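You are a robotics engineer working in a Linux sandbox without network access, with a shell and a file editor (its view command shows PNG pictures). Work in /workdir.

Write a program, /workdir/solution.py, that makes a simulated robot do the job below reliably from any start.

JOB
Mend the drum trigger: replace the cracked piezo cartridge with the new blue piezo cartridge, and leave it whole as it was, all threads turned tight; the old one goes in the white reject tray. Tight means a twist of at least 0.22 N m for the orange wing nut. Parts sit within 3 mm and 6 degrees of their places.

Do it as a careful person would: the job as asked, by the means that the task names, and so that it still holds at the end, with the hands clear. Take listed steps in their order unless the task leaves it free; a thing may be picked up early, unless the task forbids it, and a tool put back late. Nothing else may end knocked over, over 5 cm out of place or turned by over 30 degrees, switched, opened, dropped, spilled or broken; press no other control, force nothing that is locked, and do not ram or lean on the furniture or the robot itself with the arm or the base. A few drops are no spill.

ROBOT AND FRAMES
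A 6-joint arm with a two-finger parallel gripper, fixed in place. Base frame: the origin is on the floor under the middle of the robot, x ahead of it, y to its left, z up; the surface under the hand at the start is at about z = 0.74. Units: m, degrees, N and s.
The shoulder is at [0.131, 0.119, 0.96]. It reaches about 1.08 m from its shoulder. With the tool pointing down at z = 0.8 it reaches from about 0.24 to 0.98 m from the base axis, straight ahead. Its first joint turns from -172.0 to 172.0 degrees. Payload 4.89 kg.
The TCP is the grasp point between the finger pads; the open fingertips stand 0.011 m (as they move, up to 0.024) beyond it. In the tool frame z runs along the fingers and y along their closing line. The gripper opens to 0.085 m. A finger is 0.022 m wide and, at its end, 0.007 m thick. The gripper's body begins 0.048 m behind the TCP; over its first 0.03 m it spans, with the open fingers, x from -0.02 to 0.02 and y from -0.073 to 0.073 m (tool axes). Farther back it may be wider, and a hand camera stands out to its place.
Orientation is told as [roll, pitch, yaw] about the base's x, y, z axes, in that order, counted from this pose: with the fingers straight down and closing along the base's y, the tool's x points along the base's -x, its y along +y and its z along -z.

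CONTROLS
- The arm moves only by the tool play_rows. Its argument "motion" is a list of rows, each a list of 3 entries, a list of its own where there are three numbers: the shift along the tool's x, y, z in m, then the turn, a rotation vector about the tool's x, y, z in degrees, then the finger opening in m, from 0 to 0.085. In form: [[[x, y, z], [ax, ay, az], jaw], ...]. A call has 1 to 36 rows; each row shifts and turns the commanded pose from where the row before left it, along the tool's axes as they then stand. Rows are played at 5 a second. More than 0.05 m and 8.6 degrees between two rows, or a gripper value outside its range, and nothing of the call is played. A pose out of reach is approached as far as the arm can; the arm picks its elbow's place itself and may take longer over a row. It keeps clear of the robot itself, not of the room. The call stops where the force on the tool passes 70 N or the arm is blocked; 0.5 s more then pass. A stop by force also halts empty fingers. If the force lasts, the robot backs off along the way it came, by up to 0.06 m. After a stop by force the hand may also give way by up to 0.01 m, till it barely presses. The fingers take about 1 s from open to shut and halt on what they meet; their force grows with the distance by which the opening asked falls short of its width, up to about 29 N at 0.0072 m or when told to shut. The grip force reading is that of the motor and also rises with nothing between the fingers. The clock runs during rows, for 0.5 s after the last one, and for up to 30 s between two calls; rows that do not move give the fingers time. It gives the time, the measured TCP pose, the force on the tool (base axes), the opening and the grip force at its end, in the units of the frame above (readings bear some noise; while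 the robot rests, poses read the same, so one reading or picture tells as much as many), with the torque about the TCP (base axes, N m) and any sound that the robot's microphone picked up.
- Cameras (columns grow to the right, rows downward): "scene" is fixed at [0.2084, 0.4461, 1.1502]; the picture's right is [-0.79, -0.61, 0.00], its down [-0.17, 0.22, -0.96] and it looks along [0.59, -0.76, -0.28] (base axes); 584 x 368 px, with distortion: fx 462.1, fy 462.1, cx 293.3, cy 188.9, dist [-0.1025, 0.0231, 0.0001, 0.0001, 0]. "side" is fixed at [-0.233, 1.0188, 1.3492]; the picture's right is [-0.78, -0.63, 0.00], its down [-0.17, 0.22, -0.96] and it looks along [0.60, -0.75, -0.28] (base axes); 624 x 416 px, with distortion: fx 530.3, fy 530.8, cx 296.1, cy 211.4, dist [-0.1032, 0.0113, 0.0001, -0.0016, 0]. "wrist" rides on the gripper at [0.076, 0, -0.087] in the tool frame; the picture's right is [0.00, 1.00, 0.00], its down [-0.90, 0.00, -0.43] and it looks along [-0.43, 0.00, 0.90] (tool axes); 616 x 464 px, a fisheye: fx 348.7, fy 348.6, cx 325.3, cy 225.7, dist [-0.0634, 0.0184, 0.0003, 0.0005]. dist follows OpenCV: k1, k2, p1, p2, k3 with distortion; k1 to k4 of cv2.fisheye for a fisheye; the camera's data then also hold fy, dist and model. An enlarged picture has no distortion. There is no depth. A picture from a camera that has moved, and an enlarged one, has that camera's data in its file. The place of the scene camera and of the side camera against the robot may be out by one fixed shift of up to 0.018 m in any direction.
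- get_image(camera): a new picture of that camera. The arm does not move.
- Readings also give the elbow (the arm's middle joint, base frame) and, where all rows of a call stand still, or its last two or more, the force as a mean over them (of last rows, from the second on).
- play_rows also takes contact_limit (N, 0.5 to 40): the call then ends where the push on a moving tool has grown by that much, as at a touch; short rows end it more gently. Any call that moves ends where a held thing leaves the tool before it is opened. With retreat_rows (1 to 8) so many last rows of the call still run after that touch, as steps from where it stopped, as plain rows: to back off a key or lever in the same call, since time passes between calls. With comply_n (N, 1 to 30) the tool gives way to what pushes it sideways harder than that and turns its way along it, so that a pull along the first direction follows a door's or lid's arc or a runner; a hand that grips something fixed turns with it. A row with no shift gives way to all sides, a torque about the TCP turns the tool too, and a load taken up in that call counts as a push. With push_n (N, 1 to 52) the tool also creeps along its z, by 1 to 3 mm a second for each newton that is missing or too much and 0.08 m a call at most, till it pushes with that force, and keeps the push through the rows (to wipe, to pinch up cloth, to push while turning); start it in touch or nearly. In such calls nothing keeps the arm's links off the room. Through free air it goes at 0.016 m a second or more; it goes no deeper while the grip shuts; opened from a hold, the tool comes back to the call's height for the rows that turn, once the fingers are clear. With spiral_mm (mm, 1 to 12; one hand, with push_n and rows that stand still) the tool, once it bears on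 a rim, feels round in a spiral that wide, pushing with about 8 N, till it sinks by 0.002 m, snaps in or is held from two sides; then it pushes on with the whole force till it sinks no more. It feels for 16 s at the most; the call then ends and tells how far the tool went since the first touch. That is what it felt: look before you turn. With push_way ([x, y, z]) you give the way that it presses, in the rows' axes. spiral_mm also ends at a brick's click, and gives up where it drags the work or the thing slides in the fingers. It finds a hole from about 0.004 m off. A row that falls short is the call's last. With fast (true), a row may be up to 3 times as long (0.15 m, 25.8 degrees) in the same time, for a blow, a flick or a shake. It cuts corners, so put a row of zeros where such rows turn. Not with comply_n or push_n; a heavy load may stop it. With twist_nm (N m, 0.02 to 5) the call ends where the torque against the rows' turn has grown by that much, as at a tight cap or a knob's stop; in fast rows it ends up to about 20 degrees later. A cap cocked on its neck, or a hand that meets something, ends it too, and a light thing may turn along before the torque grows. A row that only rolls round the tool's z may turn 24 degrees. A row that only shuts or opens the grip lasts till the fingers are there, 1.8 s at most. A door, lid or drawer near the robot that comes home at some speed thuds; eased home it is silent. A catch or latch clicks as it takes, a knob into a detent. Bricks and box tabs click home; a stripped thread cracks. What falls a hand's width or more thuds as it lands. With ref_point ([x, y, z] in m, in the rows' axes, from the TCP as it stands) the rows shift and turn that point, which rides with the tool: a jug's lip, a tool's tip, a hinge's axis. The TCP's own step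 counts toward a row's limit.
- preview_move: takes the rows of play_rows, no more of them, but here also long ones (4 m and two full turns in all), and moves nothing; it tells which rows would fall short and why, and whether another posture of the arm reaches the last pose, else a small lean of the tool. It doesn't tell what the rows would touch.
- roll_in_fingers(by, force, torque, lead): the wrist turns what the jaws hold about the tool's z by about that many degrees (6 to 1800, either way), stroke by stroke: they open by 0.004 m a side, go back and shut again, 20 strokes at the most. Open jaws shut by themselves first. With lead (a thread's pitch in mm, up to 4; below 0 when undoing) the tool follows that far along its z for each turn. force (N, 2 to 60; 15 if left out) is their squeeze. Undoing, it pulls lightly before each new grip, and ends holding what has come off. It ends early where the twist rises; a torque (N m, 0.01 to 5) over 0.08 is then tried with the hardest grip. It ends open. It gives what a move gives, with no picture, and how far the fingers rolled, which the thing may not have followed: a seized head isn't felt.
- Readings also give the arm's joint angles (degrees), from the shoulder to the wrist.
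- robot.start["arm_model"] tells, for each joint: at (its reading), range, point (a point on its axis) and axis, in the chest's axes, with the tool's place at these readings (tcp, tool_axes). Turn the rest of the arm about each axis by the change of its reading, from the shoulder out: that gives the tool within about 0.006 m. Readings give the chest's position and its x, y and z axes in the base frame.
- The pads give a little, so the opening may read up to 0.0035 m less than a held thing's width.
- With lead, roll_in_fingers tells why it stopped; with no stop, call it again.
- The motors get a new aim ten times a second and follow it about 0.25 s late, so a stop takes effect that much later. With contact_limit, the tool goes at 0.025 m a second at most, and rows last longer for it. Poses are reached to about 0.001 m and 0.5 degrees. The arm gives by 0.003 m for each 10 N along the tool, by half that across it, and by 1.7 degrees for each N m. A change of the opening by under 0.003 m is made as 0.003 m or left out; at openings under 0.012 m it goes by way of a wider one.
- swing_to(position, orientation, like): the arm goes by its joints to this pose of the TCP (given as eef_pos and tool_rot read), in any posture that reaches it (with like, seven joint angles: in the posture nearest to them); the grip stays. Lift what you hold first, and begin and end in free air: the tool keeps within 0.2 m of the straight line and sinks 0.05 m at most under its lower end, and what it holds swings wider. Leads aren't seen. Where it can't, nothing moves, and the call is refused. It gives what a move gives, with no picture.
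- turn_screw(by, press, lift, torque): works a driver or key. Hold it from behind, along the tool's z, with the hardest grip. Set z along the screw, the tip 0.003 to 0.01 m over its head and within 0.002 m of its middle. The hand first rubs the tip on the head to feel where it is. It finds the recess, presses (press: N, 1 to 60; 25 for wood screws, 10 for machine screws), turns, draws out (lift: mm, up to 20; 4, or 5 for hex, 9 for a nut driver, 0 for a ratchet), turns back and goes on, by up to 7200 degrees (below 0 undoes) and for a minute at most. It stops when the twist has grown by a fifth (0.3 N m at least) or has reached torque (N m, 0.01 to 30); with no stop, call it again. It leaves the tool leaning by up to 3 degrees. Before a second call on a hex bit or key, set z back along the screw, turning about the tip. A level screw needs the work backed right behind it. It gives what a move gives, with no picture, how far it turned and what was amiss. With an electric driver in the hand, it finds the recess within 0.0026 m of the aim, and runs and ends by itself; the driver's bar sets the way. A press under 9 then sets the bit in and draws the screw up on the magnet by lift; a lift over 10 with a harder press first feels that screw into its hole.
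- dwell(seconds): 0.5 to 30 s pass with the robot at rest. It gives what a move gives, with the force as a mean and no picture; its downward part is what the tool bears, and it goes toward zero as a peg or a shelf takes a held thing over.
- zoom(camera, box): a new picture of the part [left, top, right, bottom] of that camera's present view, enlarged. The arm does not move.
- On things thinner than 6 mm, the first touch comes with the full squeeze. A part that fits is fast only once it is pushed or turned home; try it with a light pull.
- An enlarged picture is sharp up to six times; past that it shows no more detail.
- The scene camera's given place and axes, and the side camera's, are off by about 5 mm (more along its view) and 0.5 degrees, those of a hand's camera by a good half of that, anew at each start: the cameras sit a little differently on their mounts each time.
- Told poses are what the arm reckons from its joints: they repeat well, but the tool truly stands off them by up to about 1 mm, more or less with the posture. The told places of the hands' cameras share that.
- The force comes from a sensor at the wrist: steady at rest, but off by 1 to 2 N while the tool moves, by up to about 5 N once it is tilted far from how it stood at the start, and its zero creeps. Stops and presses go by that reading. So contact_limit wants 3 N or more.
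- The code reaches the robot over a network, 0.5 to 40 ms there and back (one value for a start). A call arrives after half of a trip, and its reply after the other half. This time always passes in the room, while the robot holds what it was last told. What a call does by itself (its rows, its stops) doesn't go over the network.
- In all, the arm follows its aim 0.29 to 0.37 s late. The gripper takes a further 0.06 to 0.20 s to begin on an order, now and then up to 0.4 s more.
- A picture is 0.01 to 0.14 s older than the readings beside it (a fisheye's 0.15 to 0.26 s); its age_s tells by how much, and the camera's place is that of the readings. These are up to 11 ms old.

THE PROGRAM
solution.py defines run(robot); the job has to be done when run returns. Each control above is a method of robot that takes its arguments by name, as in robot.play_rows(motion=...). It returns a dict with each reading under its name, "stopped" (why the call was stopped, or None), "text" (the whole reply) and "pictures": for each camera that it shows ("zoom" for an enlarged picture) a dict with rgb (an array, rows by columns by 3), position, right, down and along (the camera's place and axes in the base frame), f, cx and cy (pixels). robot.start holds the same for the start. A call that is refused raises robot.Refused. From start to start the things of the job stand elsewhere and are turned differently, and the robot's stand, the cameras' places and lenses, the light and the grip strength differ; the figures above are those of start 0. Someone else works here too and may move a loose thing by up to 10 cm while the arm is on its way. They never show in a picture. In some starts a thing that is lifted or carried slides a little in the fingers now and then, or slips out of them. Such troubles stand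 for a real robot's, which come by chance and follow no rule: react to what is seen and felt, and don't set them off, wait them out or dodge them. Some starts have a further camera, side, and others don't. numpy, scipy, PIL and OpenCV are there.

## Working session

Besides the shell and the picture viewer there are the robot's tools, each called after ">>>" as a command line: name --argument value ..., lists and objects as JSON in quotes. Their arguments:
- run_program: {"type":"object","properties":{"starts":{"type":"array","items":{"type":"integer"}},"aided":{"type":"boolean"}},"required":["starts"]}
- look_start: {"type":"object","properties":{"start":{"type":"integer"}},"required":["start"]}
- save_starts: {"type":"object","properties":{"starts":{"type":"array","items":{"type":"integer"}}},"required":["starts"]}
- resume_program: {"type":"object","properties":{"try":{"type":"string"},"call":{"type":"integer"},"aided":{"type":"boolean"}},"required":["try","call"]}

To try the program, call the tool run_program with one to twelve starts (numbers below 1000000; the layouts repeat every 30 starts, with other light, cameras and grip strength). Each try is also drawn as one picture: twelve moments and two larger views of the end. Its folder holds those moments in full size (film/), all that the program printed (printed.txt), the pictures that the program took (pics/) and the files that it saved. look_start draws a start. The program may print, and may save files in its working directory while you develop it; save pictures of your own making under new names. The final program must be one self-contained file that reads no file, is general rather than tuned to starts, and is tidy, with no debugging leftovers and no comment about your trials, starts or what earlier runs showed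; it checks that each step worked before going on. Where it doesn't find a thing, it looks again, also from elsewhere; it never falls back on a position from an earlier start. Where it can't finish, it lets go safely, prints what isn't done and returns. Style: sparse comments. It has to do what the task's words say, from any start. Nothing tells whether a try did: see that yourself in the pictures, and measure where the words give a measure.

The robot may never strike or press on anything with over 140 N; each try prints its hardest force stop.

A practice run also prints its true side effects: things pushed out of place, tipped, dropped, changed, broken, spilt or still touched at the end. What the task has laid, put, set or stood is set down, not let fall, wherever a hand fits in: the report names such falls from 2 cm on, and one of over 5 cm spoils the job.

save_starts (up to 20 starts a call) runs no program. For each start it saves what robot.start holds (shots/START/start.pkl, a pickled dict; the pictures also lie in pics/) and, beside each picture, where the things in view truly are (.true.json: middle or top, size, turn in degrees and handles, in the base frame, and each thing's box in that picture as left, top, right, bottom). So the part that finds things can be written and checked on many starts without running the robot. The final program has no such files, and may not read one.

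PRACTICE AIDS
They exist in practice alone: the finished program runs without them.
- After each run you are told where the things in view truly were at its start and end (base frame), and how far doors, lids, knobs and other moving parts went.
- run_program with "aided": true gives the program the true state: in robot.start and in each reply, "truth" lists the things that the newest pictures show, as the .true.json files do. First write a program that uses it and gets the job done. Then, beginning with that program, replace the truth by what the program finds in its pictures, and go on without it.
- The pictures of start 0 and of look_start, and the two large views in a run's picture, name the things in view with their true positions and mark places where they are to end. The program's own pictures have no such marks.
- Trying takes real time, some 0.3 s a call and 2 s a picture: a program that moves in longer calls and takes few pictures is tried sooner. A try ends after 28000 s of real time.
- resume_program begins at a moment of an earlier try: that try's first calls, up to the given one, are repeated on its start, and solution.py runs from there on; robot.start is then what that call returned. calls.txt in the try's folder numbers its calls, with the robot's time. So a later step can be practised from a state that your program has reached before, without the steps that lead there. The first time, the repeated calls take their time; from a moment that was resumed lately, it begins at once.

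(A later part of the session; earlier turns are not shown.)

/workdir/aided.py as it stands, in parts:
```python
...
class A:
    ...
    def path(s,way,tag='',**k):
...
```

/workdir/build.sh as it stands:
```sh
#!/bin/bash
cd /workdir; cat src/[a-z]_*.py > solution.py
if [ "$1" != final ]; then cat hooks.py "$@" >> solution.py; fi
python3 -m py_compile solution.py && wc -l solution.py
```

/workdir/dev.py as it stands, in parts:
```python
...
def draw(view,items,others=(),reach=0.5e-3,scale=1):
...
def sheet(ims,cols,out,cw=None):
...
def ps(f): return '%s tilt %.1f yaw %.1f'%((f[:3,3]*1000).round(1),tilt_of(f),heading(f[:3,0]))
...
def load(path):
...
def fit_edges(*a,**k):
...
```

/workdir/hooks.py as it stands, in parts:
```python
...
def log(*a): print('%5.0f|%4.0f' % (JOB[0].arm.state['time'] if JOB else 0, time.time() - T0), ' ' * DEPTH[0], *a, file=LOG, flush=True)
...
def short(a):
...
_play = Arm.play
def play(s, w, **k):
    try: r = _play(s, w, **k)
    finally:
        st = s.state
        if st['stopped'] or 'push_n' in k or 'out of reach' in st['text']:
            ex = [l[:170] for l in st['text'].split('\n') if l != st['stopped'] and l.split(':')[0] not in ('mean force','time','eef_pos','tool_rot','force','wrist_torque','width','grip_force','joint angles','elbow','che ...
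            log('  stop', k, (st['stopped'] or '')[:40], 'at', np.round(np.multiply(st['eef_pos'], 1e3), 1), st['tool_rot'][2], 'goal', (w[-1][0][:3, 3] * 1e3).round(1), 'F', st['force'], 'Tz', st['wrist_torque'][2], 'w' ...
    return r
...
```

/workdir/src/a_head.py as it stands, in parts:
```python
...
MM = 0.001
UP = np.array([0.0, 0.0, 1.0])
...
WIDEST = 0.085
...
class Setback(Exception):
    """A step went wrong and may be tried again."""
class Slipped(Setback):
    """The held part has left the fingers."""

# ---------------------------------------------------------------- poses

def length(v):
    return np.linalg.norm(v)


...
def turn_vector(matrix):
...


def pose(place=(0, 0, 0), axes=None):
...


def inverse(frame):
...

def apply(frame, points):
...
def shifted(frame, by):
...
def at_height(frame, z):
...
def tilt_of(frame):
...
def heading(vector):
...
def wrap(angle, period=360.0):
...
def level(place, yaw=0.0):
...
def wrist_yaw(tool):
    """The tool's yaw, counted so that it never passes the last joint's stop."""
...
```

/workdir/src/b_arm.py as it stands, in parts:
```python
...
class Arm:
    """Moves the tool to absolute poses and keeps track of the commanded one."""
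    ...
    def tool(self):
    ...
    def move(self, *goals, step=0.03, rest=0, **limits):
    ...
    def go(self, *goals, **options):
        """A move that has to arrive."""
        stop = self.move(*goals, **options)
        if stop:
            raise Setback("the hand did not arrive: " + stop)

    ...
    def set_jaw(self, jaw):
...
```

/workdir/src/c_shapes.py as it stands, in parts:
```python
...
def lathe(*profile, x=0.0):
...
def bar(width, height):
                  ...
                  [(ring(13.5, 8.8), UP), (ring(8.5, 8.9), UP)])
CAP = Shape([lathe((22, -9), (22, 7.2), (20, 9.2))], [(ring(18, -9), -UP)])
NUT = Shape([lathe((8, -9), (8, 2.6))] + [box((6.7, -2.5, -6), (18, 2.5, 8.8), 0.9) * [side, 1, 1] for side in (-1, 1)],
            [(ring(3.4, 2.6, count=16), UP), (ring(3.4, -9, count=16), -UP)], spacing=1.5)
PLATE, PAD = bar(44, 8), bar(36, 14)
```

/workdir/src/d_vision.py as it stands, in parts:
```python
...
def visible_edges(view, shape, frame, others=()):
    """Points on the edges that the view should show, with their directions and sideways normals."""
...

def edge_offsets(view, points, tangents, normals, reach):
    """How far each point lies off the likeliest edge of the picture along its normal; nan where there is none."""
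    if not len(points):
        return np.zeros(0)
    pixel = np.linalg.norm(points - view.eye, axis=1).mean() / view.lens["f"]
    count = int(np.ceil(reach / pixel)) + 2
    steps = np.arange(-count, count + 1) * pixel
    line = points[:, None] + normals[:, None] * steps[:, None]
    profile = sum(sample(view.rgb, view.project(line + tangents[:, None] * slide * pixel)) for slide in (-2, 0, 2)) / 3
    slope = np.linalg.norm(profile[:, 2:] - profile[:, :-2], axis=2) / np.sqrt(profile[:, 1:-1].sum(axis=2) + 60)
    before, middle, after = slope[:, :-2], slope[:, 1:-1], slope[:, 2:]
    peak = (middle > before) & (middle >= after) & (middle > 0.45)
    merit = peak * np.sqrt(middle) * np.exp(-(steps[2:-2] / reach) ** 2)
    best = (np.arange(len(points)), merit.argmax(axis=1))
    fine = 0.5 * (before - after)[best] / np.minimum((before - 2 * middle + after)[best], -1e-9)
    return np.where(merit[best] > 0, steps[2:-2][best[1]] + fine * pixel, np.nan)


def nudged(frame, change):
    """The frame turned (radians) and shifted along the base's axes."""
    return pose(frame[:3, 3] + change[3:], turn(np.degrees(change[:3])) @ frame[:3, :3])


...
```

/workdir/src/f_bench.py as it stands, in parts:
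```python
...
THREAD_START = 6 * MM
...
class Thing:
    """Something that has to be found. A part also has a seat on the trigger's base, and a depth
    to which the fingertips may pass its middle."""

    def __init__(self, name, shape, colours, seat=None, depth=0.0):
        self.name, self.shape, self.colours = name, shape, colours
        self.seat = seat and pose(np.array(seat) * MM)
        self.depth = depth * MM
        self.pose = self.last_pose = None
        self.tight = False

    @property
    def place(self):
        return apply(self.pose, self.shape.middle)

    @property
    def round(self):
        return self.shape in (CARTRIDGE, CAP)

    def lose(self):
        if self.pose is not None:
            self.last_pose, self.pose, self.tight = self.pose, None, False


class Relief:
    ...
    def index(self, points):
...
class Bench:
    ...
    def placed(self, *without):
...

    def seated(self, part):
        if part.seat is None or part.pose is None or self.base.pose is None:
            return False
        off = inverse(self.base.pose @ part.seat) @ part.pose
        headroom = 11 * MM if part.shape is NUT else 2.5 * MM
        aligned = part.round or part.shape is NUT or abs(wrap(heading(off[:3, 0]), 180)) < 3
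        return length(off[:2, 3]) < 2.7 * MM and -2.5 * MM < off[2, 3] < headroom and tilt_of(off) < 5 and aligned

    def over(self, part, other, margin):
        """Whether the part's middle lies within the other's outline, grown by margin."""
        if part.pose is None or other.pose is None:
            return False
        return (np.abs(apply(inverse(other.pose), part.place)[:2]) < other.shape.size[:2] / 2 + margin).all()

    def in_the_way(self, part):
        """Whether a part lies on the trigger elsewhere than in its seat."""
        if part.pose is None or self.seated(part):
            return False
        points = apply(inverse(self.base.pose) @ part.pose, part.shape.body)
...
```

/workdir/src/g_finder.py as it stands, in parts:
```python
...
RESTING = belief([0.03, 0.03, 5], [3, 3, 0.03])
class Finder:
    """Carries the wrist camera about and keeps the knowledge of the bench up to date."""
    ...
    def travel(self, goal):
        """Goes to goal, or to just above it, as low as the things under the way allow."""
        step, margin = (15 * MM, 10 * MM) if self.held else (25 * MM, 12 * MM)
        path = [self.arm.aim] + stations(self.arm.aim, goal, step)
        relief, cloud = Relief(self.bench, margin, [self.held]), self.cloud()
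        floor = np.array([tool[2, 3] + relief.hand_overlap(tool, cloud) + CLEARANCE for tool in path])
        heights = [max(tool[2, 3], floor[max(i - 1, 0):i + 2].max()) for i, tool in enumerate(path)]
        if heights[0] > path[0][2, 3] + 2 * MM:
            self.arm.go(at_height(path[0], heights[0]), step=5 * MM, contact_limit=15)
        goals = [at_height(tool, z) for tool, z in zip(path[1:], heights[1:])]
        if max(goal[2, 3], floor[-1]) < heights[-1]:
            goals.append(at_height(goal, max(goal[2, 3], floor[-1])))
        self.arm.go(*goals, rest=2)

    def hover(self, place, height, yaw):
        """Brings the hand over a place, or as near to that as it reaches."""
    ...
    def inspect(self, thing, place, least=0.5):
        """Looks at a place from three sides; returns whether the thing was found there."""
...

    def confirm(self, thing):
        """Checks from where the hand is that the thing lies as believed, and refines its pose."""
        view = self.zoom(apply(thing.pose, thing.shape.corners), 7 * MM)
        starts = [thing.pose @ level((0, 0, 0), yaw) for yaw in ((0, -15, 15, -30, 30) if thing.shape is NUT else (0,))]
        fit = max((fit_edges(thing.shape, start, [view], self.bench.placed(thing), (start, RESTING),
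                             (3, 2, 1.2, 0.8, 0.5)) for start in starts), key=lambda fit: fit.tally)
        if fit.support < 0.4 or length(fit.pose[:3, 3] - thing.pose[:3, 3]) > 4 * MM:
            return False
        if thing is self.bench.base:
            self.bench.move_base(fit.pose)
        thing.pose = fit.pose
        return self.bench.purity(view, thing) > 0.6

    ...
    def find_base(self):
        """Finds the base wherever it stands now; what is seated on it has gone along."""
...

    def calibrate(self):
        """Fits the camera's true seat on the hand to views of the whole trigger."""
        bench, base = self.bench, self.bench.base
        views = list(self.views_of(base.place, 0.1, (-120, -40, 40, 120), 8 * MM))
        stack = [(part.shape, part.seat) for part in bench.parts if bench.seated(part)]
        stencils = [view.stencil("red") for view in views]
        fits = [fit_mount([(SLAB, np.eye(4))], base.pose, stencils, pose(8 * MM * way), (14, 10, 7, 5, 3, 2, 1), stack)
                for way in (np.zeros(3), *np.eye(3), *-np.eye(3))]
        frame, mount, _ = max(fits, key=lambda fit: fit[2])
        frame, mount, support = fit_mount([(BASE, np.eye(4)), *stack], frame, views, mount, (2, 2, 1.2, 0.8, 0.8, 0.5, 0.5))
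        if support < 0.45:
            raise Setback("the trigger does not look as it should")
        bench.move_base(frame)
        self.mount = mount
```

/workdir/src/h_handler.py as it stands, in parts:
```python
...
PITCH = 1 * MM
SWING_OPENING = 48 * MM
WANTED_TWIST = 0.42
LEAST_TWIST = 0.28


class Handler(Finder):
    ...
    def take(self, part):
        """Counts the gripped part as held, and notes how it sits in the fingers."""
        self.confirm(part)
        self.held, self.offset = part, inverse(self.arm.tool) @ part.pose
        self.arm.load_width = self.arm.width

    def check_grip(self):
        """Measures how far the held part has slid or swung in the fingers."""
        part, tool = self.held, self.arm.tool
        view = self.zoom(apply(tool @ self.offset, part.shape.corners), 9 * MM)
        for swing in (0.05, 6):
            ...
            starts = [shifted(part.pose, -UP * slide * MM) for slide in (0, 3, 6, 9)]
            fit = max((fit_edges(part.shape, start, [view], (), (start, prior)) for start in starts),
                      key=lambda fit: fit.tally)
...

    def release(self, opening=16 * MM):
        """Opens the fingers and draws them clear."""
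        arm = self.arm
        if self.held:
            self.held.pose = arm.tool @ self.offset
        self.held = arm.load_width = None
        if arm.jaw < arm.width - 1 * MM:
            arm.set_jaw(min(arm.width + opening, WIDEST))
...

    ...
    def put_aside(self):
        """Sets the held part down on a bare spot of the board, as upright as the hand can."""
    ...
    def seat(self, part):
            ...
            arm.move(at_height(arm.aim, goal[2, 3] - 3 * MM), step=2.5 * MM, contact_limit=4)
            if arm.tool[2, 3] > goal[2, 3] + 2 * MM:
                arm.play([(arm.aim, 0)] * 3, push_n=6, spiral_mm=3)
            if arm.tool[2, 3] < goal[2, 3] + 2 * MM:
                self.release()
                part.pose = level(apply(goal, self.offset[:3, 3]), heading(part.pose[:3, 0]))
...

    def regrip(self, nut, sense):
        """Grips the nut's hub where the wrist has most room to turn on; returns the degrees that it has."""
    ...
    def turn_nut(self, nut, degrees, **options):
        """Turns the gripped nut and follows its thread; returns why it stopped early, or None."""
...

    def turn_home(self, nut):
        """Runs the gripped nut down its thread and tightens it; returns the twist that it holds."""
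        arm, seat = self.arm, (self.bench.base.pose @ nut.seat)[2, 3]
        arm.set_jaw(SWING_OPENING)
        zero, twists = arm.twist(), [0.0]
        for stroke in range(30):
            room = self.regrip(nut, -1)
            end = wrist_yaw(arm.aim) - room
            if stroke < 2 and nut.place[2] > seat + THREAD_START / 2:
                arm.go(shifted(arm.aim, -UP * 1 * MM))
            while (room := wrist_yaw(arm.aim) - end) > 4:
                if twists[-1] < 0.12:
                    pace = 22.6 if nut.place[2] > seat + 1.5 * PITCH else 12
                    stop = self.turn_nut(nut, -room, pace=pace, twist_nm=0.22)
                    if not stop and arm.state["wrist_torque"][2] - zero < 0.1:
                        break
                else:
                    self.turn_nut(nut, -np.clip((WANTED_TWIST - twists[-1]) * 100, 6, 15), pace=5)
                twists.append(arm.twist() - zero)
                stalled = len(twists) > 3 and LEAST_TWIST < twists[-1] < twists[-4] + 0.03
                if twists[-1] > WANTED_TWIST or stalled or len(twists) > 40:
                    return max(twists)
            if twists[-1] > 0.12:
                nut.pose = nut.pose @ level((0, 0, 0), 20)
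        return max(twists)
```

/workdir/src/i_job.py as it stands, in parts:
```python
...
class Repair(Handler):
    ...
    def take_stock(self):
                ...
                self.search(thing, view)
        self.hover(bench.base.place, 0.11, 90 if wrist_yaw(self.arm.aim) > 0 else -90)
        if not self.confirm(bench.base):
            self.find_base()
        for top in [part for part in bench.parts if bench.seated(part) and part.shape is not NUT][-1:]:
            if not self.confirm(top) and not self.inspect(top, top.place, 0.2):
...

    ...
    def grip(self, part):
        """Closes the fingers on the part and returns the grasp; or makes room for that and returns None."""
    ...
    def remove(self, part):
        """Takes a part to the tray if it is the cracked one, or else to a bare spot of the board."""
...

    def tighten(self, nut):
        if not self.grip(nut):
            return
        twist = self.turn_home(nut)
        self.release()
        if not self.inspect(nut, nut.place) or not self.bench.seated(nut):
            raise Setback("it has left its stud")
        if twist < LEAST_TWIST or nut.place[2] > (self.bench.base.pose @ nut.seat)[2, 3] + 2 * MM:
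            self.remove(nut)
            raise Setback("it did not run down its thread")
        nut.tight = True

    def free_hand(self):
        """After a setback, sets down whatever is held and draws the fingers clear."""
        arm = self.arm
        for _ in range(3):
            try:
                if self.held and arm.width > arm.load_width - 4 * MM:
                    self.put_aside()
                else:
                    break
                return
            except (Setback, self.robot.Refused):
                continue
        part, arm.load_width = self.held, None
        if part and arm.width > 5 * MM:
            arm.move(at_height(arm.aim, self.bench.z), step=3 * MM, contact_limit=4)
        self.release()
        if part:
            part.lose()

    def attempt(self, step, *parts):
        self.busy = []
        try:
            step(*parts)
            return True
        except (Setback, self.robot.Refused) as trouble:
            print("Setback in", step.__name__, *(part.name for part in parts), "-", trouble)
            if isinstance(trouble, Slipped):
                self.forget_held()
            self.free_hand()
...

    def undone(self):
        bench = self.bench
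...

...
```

```bash
cd /workdir && cut -c1-185 runs/015_start0/log.txt | grep -v "take_stock\|confirm base = True\|twist" | awk -F'|' '$1>1240' | head -90
```

```text
 1483|1704   > turn_home second = 0.07
 1497|1716   > inspect second [ 721 -156  825] = True #43 sup 0.97 0.97 0.97 0.97 [719.8 -146.6 825.1] t0.0 y157.3
 1497|1716  !! tighten Setback('it has left its stud')
 1497|1716  free_hand
 1504|1720   search base
 1516|1729    > inspect base [ 784 -135  757] 0.50 = True #44 sup 0.24 1.0 1.0 1.0 [791.3 -140.7 748.6] t0.0 y4.8
 1516|1729   > search base = True
 1518|1732   > confirm pad = True #46 sup 0.76 0.79 [790.6 -141.9 808.6] t0.0 y4.5
 1518|1732  tighten second
 1518|1732   close_on second grasp(yaw-23 lean0 w16.0 o36 sq1)
 1523|1735    > confirm second = True #47 sup 0.98 0.96 [719.9 -146.5 825.1] t0.0 y157.3
 1528|1738    > confirm second = True #48 sup 0.96 0.96 [720.0 -146.6 825.1] t0.0 y157.3
 1529|1739   turn_home second
 1783|2333   > turn_home second = 0.11
 1799|2346   > inspect second [ 720 -147  825] = True #49 sup 0.94 0.97 0.97 0.96 [717.8 -137.9 825.3] t0.0 y66.8
 1799|2346  !! tighten Setback('it has left its stud')
 1799|2346  free_hand
 1810|2352   > confirm base = False #50 sup 0.04 [791.4 -141.2 748.6] t0.0 y4.3
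 1810|2352   search base
 1824|2363    > inspect base [ 708 -201  757] 0.50 = True #51 sup 0.24 1.0 1.0 1.0 [729.9 -208.8 748.6] t0.0 y-80.5
 1824|2363   > search base = True
 1824|2364   > confirm pad = True #52 sup 0.78 0.8 [729.5 -208.3 808.6] t0.0 y-80.6
 1824|2364  tighten second
 1824|2364   close_on second grasp(yaw67 lean0 w16.0 o36 sq1)
 1828|2367    > confirm second = True #53 sup 1.00 0.96 [717.6 -137.9 825.3] t0.0 y66.9
 1833|2371    > confirm second = True #54 sup 1.00 0.96 [717.8 -137.8 825.3] t0.0 y66.8
 1839|2375   turn_home second
 2093|2989   > turn_home second = 0.09
 2107|3000   > inspect second [ 718 -138  825] = True #55 sup 0.94 0.97 0.97 0.97 [711.6 -145.1 825.0] t0.0 y-36.4
 2107|3000  !! tighten Setback('it has left its stud')
 2107|3000  free_hand
 2114|3005   search base
 2126|3014    > inspect base [ 645 -112  757] 0.50 = True #56 sup 0.21 1.0 1.0 1.0 [640.8 -141.4 748.6] t0.0 y-3.2
 2126|3014   > search base = True
 2128|3017   > confirm pad = True #58 sup 0.44 0.8 [641.9 -141.8 808.6] t0.0 y-3.6
 2128|3017  remove second
 2128|3017   close_on second grasp(yaw54 lean15 w36.0 o56 sq0)
 2135|3021    > confirm second = True #59 sup 1.00 0.95 [711.6 -145.1 825.0] t0.0 y-35.8
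 2140|3024    > confirm second = True #60 sup 0.97 0.94 [711.8 -144.9 825.0] t0.0 y-35.4
 2146|3029    > confirm second = True #61 sup 0.93 0.94 [711.9 -145.1 825.0] t0.0 y-35.2
 2146|3029   > take second =  offset [-0.4 -0.5 17.6] t165.2 y-89.7
 2146|3030   set_down [619.7 -230.7 774.5] t165.3 y176.6
 2152|3036      stop {} stopped in row 12: the force on the tool at [ 632.9 -222.8  839.6] -2.3 goal [ 619.7 -230.7  786.5] F [-3.5, 3.6, -9.4] Tz 0.03 w 0.0364 stops so far: 1, the har
 2152|3036   !! set_down Setback('the hand did not arrive: stopped in row 12: the force on the tool passed its limit at 78 N (the readings are from after the stop); the comman
 2152|3036  !! remove Setback('the hand did not arrive: stopped in row 12: the force on the tool passed its limit at 78 N (the readings are from after the stop); the comman
 2152|3036  free_hand
 2152|3037   set_down [619.7 -230.7 774.5] t165.3 y176.6
 2153|3039      stop {} stopped in row 5: the force on the tool  at [ 633.2 -222.9  839.3] -2.4 goal [ 619.7 -230.7  786.5] F [-5.5, 4.1, -8.4] Tz -0.06 w 0.0367 stops so far: 2, the ha
 2153|3039   !! set_down Setback('the hand did not arrive: stopped in row 5: the force on the tool passed its limit at 96 N (the readings are from after the stop); the command
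 2153|3040   set_down [619.7 -230.7 774.5] t165.3 y176.6
 2155|3043      stop {} stopped in row 5: the force on the tool  at [ 633.7 -222.8  839.6] -2.5 goal [ 619.7 -230.7  786.5] F [-6.9, 5.0, -7.5] Tz -0.33 w 0.0367 stops so far: 3, the ha
 2155|3043   !! set_down Setback('the hand did not arrive: stopped in row 5: the force on the tool passed its limit at 98 N (the readings are from after the stop); the command
 2155|3043   set_down [619.7 -230.7 774.5] t165.3 y176.6
 2156|3046      stop {} stopped in row 5: the force on the tool  at [ 634.1 -222.9  839.4] -2.6 goal [ 619.7 -230.7  786.5] F [-5.4, 2.6, -7.1] Tz -0.09 w 0.0364 stops so far: 4, the ha
 2156|3046   !! set_down Setback('the hand did not arrive: stopped in row 5: the force on the tool passed its limit at 100 N (the readings are from after the stop); the comman
 2157|3049     stop {'contact_limit': 4} stopped in row 2: the force on the tool  at [ 634.5 -222.5  840.1] -2.0 goal [ 634.1 -222.9  748.6] F [-2.3, 1.3, -12.0] Tz 0.02 w 0.0364 stops 
 2166|3054   search second 
 2176|3063    > inspect second [ 652 -251  757] 0.50 = True #62 sup 0.92 0.96 0.97 1.0 [648.2 -221.9 826.3] t0.0 y-77.4
 2176|3063   > search second  = True
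 2179|3065   > confirm base = False #63 sup 0.11 [641.0 -141.4 748.6] t0.0 y-3.4
 2179|3065   search base
 2193|3075    > inspect base [ 627 -148  757] 0.50 = True #64 sup 0.14 1.0 1.0 1.0 [606.1 -166.7 748.6] t0.0 y-50.6
 2193|3075   > search base = True
 2193|3076   > confirm pad = True #65 sup 0.46 0.85 [603.3 -167.8 808.6] t0.1 y-50.9
 2193|3076  remove second
 2193|3077   close_on second grasp(yaw13 lean15 w36.0 o56 sq0)
 2198|3080    > confirm second = True #66 sup 0.98 0.94 [648.0 -221.8 826.3] t0.0 y-76.2
 2203|3083    > confirm second = True #67 sup 0.97 0.92 [647.9 -221.8 826.3] t0.0 y-76.4
 2207|3086    > confirm second = True #68 sup 0.99 0.93 [648.0 -222.1 826.3] t0.0 y-76.4
 2207|3086   > take second =  offset [0.3 -0.4 15.8] t164.4 y-89.9
 2207|3087   set_down [632.3 -318.2 773.3] t164.5 y129.4
 2209|3089      stop {'contact_limit': 15} stopped in row 4: the force on the tool  at [ 644.8 -220.7  845.5] 14.2 goal [ 642.8 -221.7  870.8] F [2.7, 5.1, -2.1] Tz -0.01 w 0.036 stops 
 2209|3089   !! set_down Setback("the hand did not arrive: stopped in row 4: the force on the tool changed by as much as was asked; the commanded pose now lies on the row's li
 2209|3089  !! remove Setback("the hand did not arrive: stopped in row 4: the force on the tool changed by as much as was asked; the commanded pose now lies on the row's li
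 2209|3089  free_hand
 2209|3089   set_down [632.3 -318.2 773.3] t164.5 y129.4
 2210|3091      stop {'contact_limit': 15} stopped in row 4: the force on the tool  at [ 645.2 -221.   847.5] 13.9 goal [ 644.8 -220.7  870.8] F [3.6, 1.9, -1.5] Tz 0.16 w 0.036 stops s
 2210|3091   !! set_down Setback("the hand did not arrive: stopped in row 4: the force on the tool changed by as much as was asked; the commanded pose now lies on the row's li
 2210|3091   set_down [632.3 -318.2 773.3] t164.5 y129.4
 2212|3092      stop {'contact_limit': 15} stopped in row 4: the force on the tool  at [ 645.4 -222.5  849. ] 13.8 goal [ 645.2 -221.   870.9] F [3.6, -0.3, -2.4] Tz -0.03 w 0.0364 stop
 2212|3092   !! set_down Setback("the hand did not arrive: stopped in row 4: the force on the tool changed by as much as was asked; the commanded pose now lies on the row's li
 2212|3093   set_down [632.3 -318.2 773.3] t164.5 y129.4
 2213|3095      stop {'contact_limit': 15} stopped in row 4: the force on the tool  at [ 645.4 -222.6  850.5] 13.9 goal [ 645.4 -222.5  870.9] F [2.1, -0.8, -7.0] Tz -0.07 w 0.0364 stop
 2213|3095   !! set_down Setback("the hand did not arrive: stopped in row 4: the force on the tool changed by as much as was asked; the commanded pose now lies on the row's li
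 2214|3097     stop {'contact_limit': 4} stopped in row 3: the force on the tool  at [ 646.3 -223.   849. ] 13.9 goal [ 645.4 -222.6  748.6] F [2.7, -0.2, -6.3] Tz -0.03 w 0.0364 stops 
 2224|3103   search second 
 2234|3111    > inspect second [ 555 -125  757] 0.50 = True #69 sup 0.97 1.0 0.97 0.97 [559.0 -116.2 822.3] t0.0 y-23.6
 2234|3111   > search second  = True
 2237|3113   > confirm base = False #70 sup 0.29 [606.1 -166.7 748.6] t0.0 y-50.6
 2237|3113   search base
```

```bash
cd /workdir
cat > /tmp/c.py <<'E'
exec(open('/workdir/dev.py').read())
ims=[]
for n,idx in ((13,6),(15,6),(7,5),(23,7)):
    f,thing,views,d=load(f'runs/015_start0/v{n:03d}.pkl');t=f.bench.things[idx];v=views[0]
    ims.append(draw(v,[(t.shape,d['after'][idx])]))
sheet(ims,4,'v/m.png',480)
E
python3 /tmp/c.py
```

```text
(no output)
```

View /workdir/v/m.png

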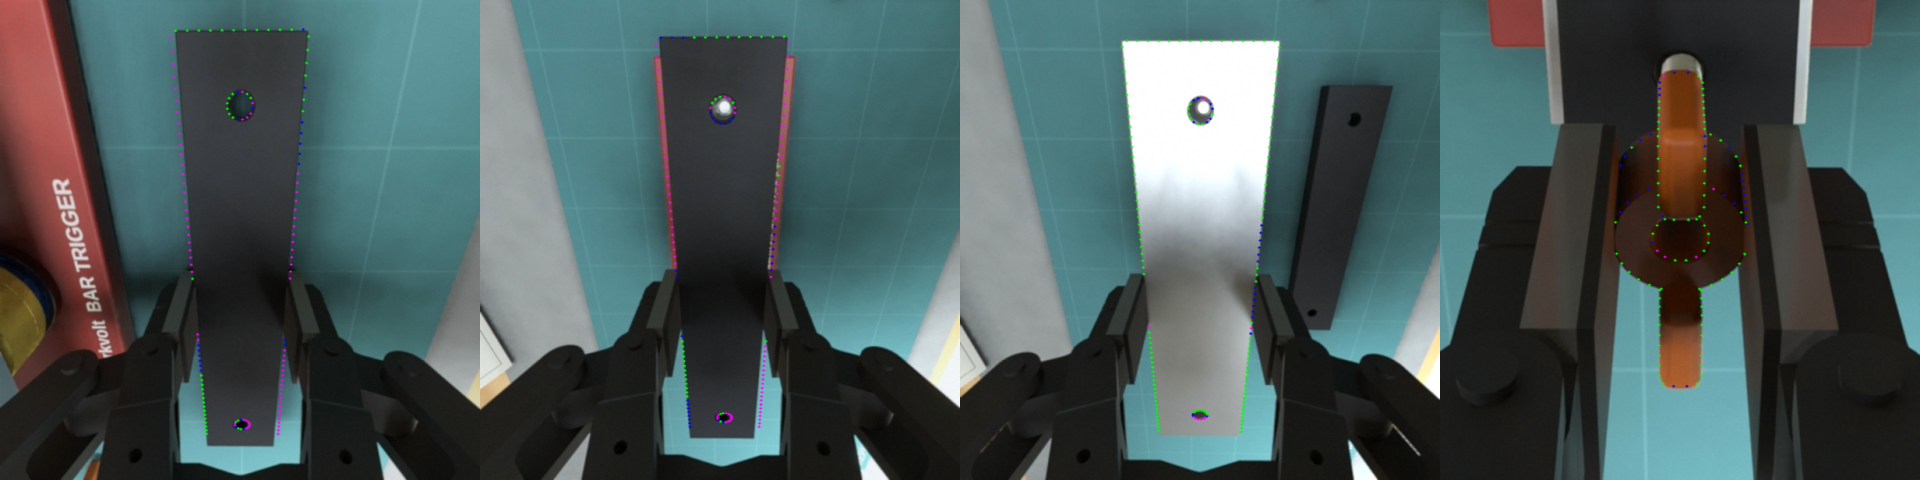

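```bash
cd /workdir && cat > /tmp/c.py <<'E'
exec(open('/workdir/dev.py').read())
import collections,inspect as I
src=open('src/d_vision.py').read();a=src.index('def edge_offsets');b=src.index('def nudged');base=src[a:b]
variants={'now':base,'flat':base.replace("np.sqrt(profile[:, 1:-1].sum(axis=2) + 60)","np.sqrt(profile.sum(axis=2).mean(axis=1, keepdims=True) + 60)")}
recs=[]
for p in sorted(glob.glob('runs/014_start[0-4]/v0[0-6]?.pkl')):
    d=pickle.load(open(p,'rb'))
    if d['name']=='confirm' and d['result']: recs.append(load(p))
for name,code in variants.items():
    exec(code);R=collections.defaultdict(list)
    for f,t,views,d in recs:
        v=views[0];fit=_fe(t.shape,d['after'][d['args'][0]],[v],f.bench.placed(t),(t.pose,RESTING),(3,2,1.2,.8,.5))
        P,T,N=visible_edges(v,t.shape,fit.pose,f.bench.placed(t));o=edge_offsets(v,P,T,N,1e-3)
        R[t.name].append((np.nanmean(o)*1e3,fit.support))
    print(name)
    for k,r in R.items(): r=np.array(r);print('  ',k,len(r),'bias',np.percentile(r[:,0],[5,50,95]),'sup',np.percentile(r[:,1],[0,10,50]))
E
python3 /tmp/c.py
```

```text
now
   trigger base 60 bias [-0.12 -0.05  0.1 ] sup [0.52 0.65 0.77]
   rubber pad 35 bias [-0.16  0.02  0.17] sup [0.44 0.48 0.87]
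   second wing nut 22 bias [-0.03  0.05  0.09] sup [0.92 0.93 0.99]
   first wing nut 20 bias [-0.03  0.05  0.08] sup [0.9  0.93 0.98]
   strike plate 57 bias [-0.02  0.02  0.09] sup [0.69 0.87 0.93]
   cushion cap 55 bias [0.12 0.18 0.23] sup [0.65 0.68 0.85]
   cracked cartridge 25 bias [-0.04  0.02  0.06] sup [0.87 0.92 0.98]
   reject tray 5 bias [-0.22 -0.16 -0.15] sup [0.51 0.55 0.68]
   new cartridge 23 bias [-0.05  0.04  0.07] sup [0.9  0.97 1.  ]
flat
   trigger base 60 bias [-0.14 -0.06  0.08] sup [0.53 0.66 0.75]
   rubber pad 35 bias [-0.09  0.07  0.16] sup [0.44 0.53 0.85]
   second wing nut 22 bias [-0.04  0.04  0.08] sup [0.91 0.93 1.  ]
   first wing nut 20 bias [-0.03  0.03  0.06] sup [0.9  0.9  0.99]
   strike plate 57 bias [-0.06 -0.01  0.05] sup [0.68 0.84 0.89]
   cushion cap 55 bias [0.11 0.16 0.22] sup [0.65 0.72 0.91]
   cracked cartridge 25 bias [-0.04  0.01  0.06] sup [0.84 0.92 0.98]
   reject tray 5 bias [-0.24 -0.19 -0.16] sup [0.52 0.55 0.62]
   new cartridge 23 bias [-0.05  0.04  0.08] sup [0.91 0.97 1.  ]
```

```bash
cd /workdir && grep -h "confirm pad" runs/014_start[0-4]/log.txt | awk '{print $(NF-7), $(NF-6)}' | tr '\n' ';'; cat > /tmp/c.py <<'E'
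exec(open('/workdir/dev.py').read())
for p,idx in (('runs/015_start0/v012.pkl',6),('runs/015_start0/v013.pkl',6),('runs/015_start0/v015.pkl',6)):
    f,thing,views,d=load(p);t=f.bench.things[idx];v=views[0];fr=d['after'][idx]
    P,T,N=visible_edges(v,t.shape,fr);o=edge_offsets(v,P,T,N,1.5e-3);L=apply(inverse(fr),P)*1e3
    print()
    for side in (-1,1):
        m=np.abs(L[:,1]-18*side)<.1;i=np.argsort(L[m,0])[::4];print(side,' '.join('%d:%.1f'%(x,y*1e3) for x,y in zip(L[m,0][i],o[m][i])))
    g=fit_edges(t.shape,fr,[v],(),None,(2,1.2,.8,.5));print(ps(fr),'->',ps(g.pose),g.support,turn_vector(g.pose[:3,:3]@fr[:3,:3].T))
E
python3 /tmp/c.py
```

```text
sup 1.00;sup 0.98;sup 0.93;sup 0.86;sup 0.99;sup 0.81;sup 0.78;sup 1.00;sup 0.85;sup 0.89;sup 0.44;sup 0.98;sup 0.84;sup 0.66;sup 1.00;sup 0.83;sup 0.49;sup 0.83;sup 0.91;sup 0.68;sup 0.46;sup 1.00;sup 0.84;sup 0.89;sup 0.90;sup 0.88;sup 0.86;sup 0.49;sup 0.96;sup 0.78;sup 0.85;sup 0.45;sup 0.92;sup 0.61;sup 0.63;
-1 -88:0.0 -76:0.0 -64:0.0 -52:0.0 -40:0.1 -28:0.0 -16:nan -4:-0.4 7:-0.0 19:-0.1 31:-0.1 43:-0.2 55:-0.1 67:-0.2 79:-0.2
1 -88:0.0 -76:0.1 -64:0.1 -52:0.1 -40:-0.0 -28:0.0 -16:nan -4:nan 7:-0.3 19:-0.2 31:-0.2 43:-0.1 55:-0.1 67:-0.1 79:-0.2
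[676.  -81.6 755.8] tilt 0.1 yaw 89.9 -> [676.4 -81.5 756.3] tilt 6.3 yaw 89.9 0.8753451851305218 [-0.45 -6.26  0.03]

-1 -88:-1.3 -76:-1.1 -64:-1.0 -52:-0.9 -40:-0.7 -28:-0.7 -16:nan 19:-0.4 31:-0.2 43:-0.2 55:-0.0 67:0.1 79:0.2
1 -88:-0.1 -76:-0.2 -64:-0.3 -52:-0.4 -40:-0.6 -28:-0.7 -16:-0.7 22:0.9 34:-1.4 46:-1.5 58:-1.7 70:nan
[675.5 -81.6 755.8] tilt 0.1 yaw 90.4 -> [675.4 -82.1 754. ] tilt 2.0 yaw 90.2 0.6994359511479851 [ 1.55 -1.33 -0.19]

-1 -88:-1.0 -76:-0.9 -64:-0.8 -52:-0.7 -40:-0.6 -28:-0.5 -16:-0.4 22:-0.1 34:-0.0 46:0.1 58:0.2 70:0.3
1 -88:-0.5 -76:-0.6 -64:-0.7 -52:-1.0 -40:-1.1 -28:-0.3 -16:-0.3 25:1.3 37:nan 49:nan 61:nan 73:nan
[765.2 -89.3 851.5] tilt 0.1 yaw 90.4 -> [765.4 -89.9 849.6] tilt 2.9 yaw 90.2 0.6935682569324512 [ 1.53 -2.53 -0.22]
```

```bash
cd /workdir && python3 - <<'E'
def sub(f,a,b):
    s=open(f).read(); assert s.count(a)>=1,(f,a); open(f,'w').write(s.replace(a,b))
def cut(f,a,b,new):
    s=open(f).read();i=s.index(a);j=s.index(b,i) if b else len(s);open(f,'w').write(s[:i]+new+s[j:])
sub('src/a_head.py','''

# ---------------------------------------------------------------- poses''','''

class Blocked(Setback):
    """The hand has met something on its way."""


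# ---------------------------------------------------------------- poses''')
sub('src/b_arm.py','raise Setback("the hand did not arrive: " + stop)','raise Blocked("the hand did not arrive")')
sub('src/b_arm.py','''        stop = self.move(*goals, **options)
        if stop:
''','''        if self.move(*goals, **options):
''')
sub('src/c_shapes.py','lathe((22, -9), (22, 7.2), (20, 9.2))','lathe((22.2, -9), (22.2, 7.3), (20.2, 9.3))')
sub('src/c_shapes.py','PLATE, PAD = bar(44, 8), bar(36, 14)','PLATE, PAD, SQUEEZED_PAD = bar(44, 8), bar(36, 14), bar(34.6, 14)')
sub('src/f_bench.py','''    def lose(self):''','''    @property
    def long(self):
        return self.shape in (PLATE, PAD)

    @property
    def gripped_shape(self):
        return SQUEEZED_PAD if self.shape is PAD else self.shape

    def lose(self):''')
for f in ('src/f_bench.py','src/g_finder.py','src/h_handler.py'):
    s=open(f).read()
    for w in ('part','thing'):
        s=s.replace(f'({w}.shape not in (PLATE, PAD))',f'(not {w}.long)').replace(f'{w}.shape not in (PLATE, PAD)',f'not {w}.long').replace(f'{w}.shape in (PLATE, PAD)',f'{w}.long')
    open(f,'w').write(s)
cut('src/f_bench.py','    def seated(self','    def over(','''    def seated(self, part):
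        if part.seat is None or part.pose is None or self.base.pose is None:
            return False
        off = inverse(self.base.pose @ part.seat) @ part.pose
        if part.shape is NUT:
            return length(off[:2, 3]) < 8 * MM and -2.5 * MM < off[2, 3] < 11 * MM and tilt_of(off) < 9
        aligned = part.round or abs(wrap(heading(off[:3, 0]), 180)) < 3
        return length(off[:2, 3]) < 2.7 * MM and abs(off[2, 3]) < 2.5 * MM and tilt_of(off) < 5 and aligned

    def match_studs(self):
        """The nuts are alike, so each belongs to the stud that it is on."""
        first, second = self.nuts
        before = sum(map(self.seated, self.nuts))
        first.seat, second.seat = second.seat, first.seat
        if sum(map(self.seated, self.nuts)) <= before:
            first.seat, second.seat = second.seat, first.seat

''')
sub('src/g_finder.py','''            self.arm.go(at_height(path[0], heights[0]), step=5 * MM, contact_limit=15)''','''            self.arm.go(at_height(path[0], heights[0]), step=4 * MM, contact_limit=6)''')
sub('src/g_finder.py','''    def confirm(self, thing):
        """Checks from where the hand is that the thing lies as believed, and refines its pose."""
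''','''    def confirm(self, thing, gripped=False):
        """Checks from where the hand is that the thing lies as believed, and refines its pose."""
        shape = thing.gripped_shape if gripped else thing.shape
''')
sub('src/g_finder.py','fit = max((fit_edges(thing.shape, start, [view], self.bench.placed(thing), (start, RESTING),\n                             (3, 2, 1.2, 0.8, 0.5)) for start in starts), key=lambda fit: fit.tally)',
 'fit = max((fit_edges(shape, start, [view], self.bench.placed(thing), (start, RESTING), (3, 2, 1.2, 0.8, 0.5))\n                   for start in starts), key=lambda fit: fit.tally)')
sub('src/g_finder.py','''    def calibrate(self):''','''    def check_base(self):
        self.hover(self.bench.base.place, 0.11, 90 if wrist_yaw(self.arm.aim) > 0 else -90)
        if not self.confirm(self.bench.base):
            self.find_base()

    def calibrate(self):''')
sub('src/i_job.py','''        self.hover(bench.base.place, 0.11, 90 if wrist_yaw(self.arm.aim) > 0 else -90)
        if not self.confirm(bench.base):
            self.find_base()
''','''        self.check_base()
        bench.match_studs()
''')
sub('src/h_handler.py','''        self.confirm(part)
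        self.held, self.offset = part,''','''        self.confirm(part, gripped=True)
        self.held, self.offset = part,''')
sub('src/h_handler.py','fit_edges(part.shape, start, [view], (), (start, prior))','fit_edges(part.gripped_shape, start, [view], (), (start, prior))')
sub('src/h_handler.py','''            if arm.tool[2, 3] > goal[2, 3] + 2 * MM:
                arm.play([(arm.aim, 0)] * 3, push_n=6, spiral_mm=3)
            if arm.tool[2, 3] < goal[2, 3] + 2 * MM:
''','''            home = goal[2, 3] + (2 * MM if part.round else 4 * MM)
            if arm.tool[2, 3] > home:
                arm.play([(arm.aim, 0)] * 3, push_n=6, spiral_mm=3)
            if arm.tool[2, 3] < home:
''')
cut('src/h_handler.py','    def turn_home',None,'''    def turn_home(self, nut):
        """Runs the gripped nut down its thread and tightens it; returns the twist that it holds.

        Once the nut bears, it is turned in short steps, and the twist is read while the wrist holds it."""
        arm, seat = self.arm, (self.bench.base.pose @ nut.seat)[2, 3]
        arm.set_jaw(SWING_OPENING)
        zero, twists, bearing = arm.twist(), [0.0], False
        for stroke in range(20):
            room = self.regrip(nut, -1)
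            end = wrist_yaw(arm.aim) - room
            if stroke < 2 and nut.place[2] > seat + THREAD_START / 2:
                arm.go(shifted(arm.aim, -UP * 1 * MM))
            if not bearing:
                pace = 22.6 if nut.place[2] > seat + 1.5 * PITCH else 12
                bearing = bool(self.turn_nut(nut, -room, pace=pace, twist_nm=0.22))
            while bearing and wrist_yaw(arm.aim) - end > 6:
                self.turn_nut(nut, -np.clip((WANTED_TWIST - twists[-1]) * 100, 6, 14), pace=5)
                twists.append(arm.twist() - zero)
                stalled = len(twists) > 3 and LEAST_TWIST < twists[-1] < twists[-4] + 0.03
                if twists[-1] > WANTED_TWIST or stalled or len(twists) > 24:
                    return max(twists)
                if len(twists) > 5 and max(twists[-5:]) < 0.08:
                    twists, bearing = [0.0], False
                    self.turn_nut(nut, min(end - wrist_yaw(arm.aim), -1), pace=12, twist_nm=0.3)
            if bearing:
                nut.pose = nut.pose @ level((0, 0, 0), HUB_SLIP)
        return max(twists)


''')
sub('src/h_handler.py','LEAST_TWIST = 0.28\n','LEAST_TWIST = 0.28\nHUB_SLIP = 20\n')
cut('src/i_job.py','    def tighten','    def undone','''    def tighten(self, nut):
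        bench = self.bench
        if not self.grip(nut):
            return
        twist = self.turn_home(nut)
        self.release()
        self.check_base()
        if not self.inspect(nut, nut.place) or not bench.seated(nut):
            raise Setback("it has left its stud")
        if twist < LEAST_TWIST or nut.place[2] > (bench.base.pose @ nut.seat)[2, 3] + 2 * MM:
            self.remove(nut)
            raise Setback("it did not run down its thread")
        nut.tight = True

    def free_hand(self, trouble):
        """After a setback, sets down whatever is held and draws the fingers clear."""
        arm, part = self.arm, self.held
        try:
            if part and not isinstance(trouble, (Slipped, Blocked)):
                return self.put_aside()
        except (Setback, self.robot.Refused) as further:
            trouble = further
        arm.load_width = None
        if self.held and not isinstance(trouble, Slipped):
            arm.move(at_height(arm.aim, self.bench.z), step=3 * MM, contact_limit=4)
        self.release()
        if part:
            part.lose()

    def attempt(self, step, *parts):
        self.busy = []
        try:
            step(*parts)
            return True
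        except (Setback, self.robot.Refused) as trouble:
            print("Setback in", step.__name__, *(part.name for part in parts), "-", trouble)
            self.free_hand(trouble)
            return False

''')
s=open('hooks.py').read()
s=s.replace('''def play(s, w, **k):
''','''CAP_TIME = 2600
def play(s, w, **k):
    if s.state['time'] > CAP_TIME or time.time() - T0 > 3600: print('DEV CAP'); raise SystemExit
''')
open('hooks.py','w').write(s)
E
sed -n '/def turn_home/,$p' src/h_handler.py | head -5; ./build.sh
```

```text
    def turn_home(self, nut):
        """Runs the gripped nut down its thread and tightens it; returns the twist that it holds.

        Once the nut bears, it is turned in short steps, and the twist is read while the wrist holds it."""
        arm, seat = self.arm, (self.bench.base.pose @ nut.seat)[2, 3]
1660 solution.py
```

```bash
cd /workdir && python3 - <<'E'
def sub(f,a,b):
    s=open(f).read(); assert s.count(a)>=1,(f,a); open(f,'w').write(s.replace(a,b))
sub('src/h_handler.py','''                    self.turn_nut(nut, min(end - wrist_yaw(arm.aim), -1), pace=12, twist_nm=0.3)
''','')
sub('src/i_job.py','''        if self.held and not isinstance(trouble, Slipped):
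            arm.move(''','''        if self.held:
            arm.play([(arm.aim, 0)] * 5)
        if self.held and arm.width > 3 * MM:
            arm.move(''')
sub('src/i_job.py','''        except (Setback, self.robot.Refused) as further:
            trouble = further
''','''        except (Setback, self.robot.Refused) as further:
            print("It could not be parked -", further)
''')
E
cat > chaos.py <<'E'


# ===== dev only: staged drops in starts 1020..1999, to practise recovery
import os, random
START = int(os.getcwd().split('_start')[-1].split('_')[0]); RNG = random.Random(START); DROPS = Counter(); IN_TRAVEL = [0]
_travel = Finder.travel
def travel(s, goal):
    IN_TRAVEL[0] = 1
    try: _travel(s, goal)
    finally: IN_TRAVEL[0] = 0
Finder.travel = travel
_play2 = Arm.play
def play2(s, w, **k):
    h = JOB[0].held if JOB else None
    if 1020 <= START < 2000 and IN_TRAVEL[0] and h and len(w) > 4 and DROPS[h] < 2 and DROPS.total() < 7 and RNG.random() < (0.05 if k else 0.33):
        DROPS[h] += 1; i = RNG.randrange(0, len(w) - 2)
        log('STAGED DROP', short(h), 'row', i, 'of', len(w), ps(w[i][0]))
        lw, s.load_width = s.load_width, None
        _play2(s, w[:i] + [(t, min(lw + .008, WIDEST)) for t, _ in w[i:i + 3]]); s.jaw = 0
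        raise Slipped('staged')
    return _play2(s, w, **k)
Arm.play = play2
E
./build.sh chaos.py
```

```text
1683 solution.py
```

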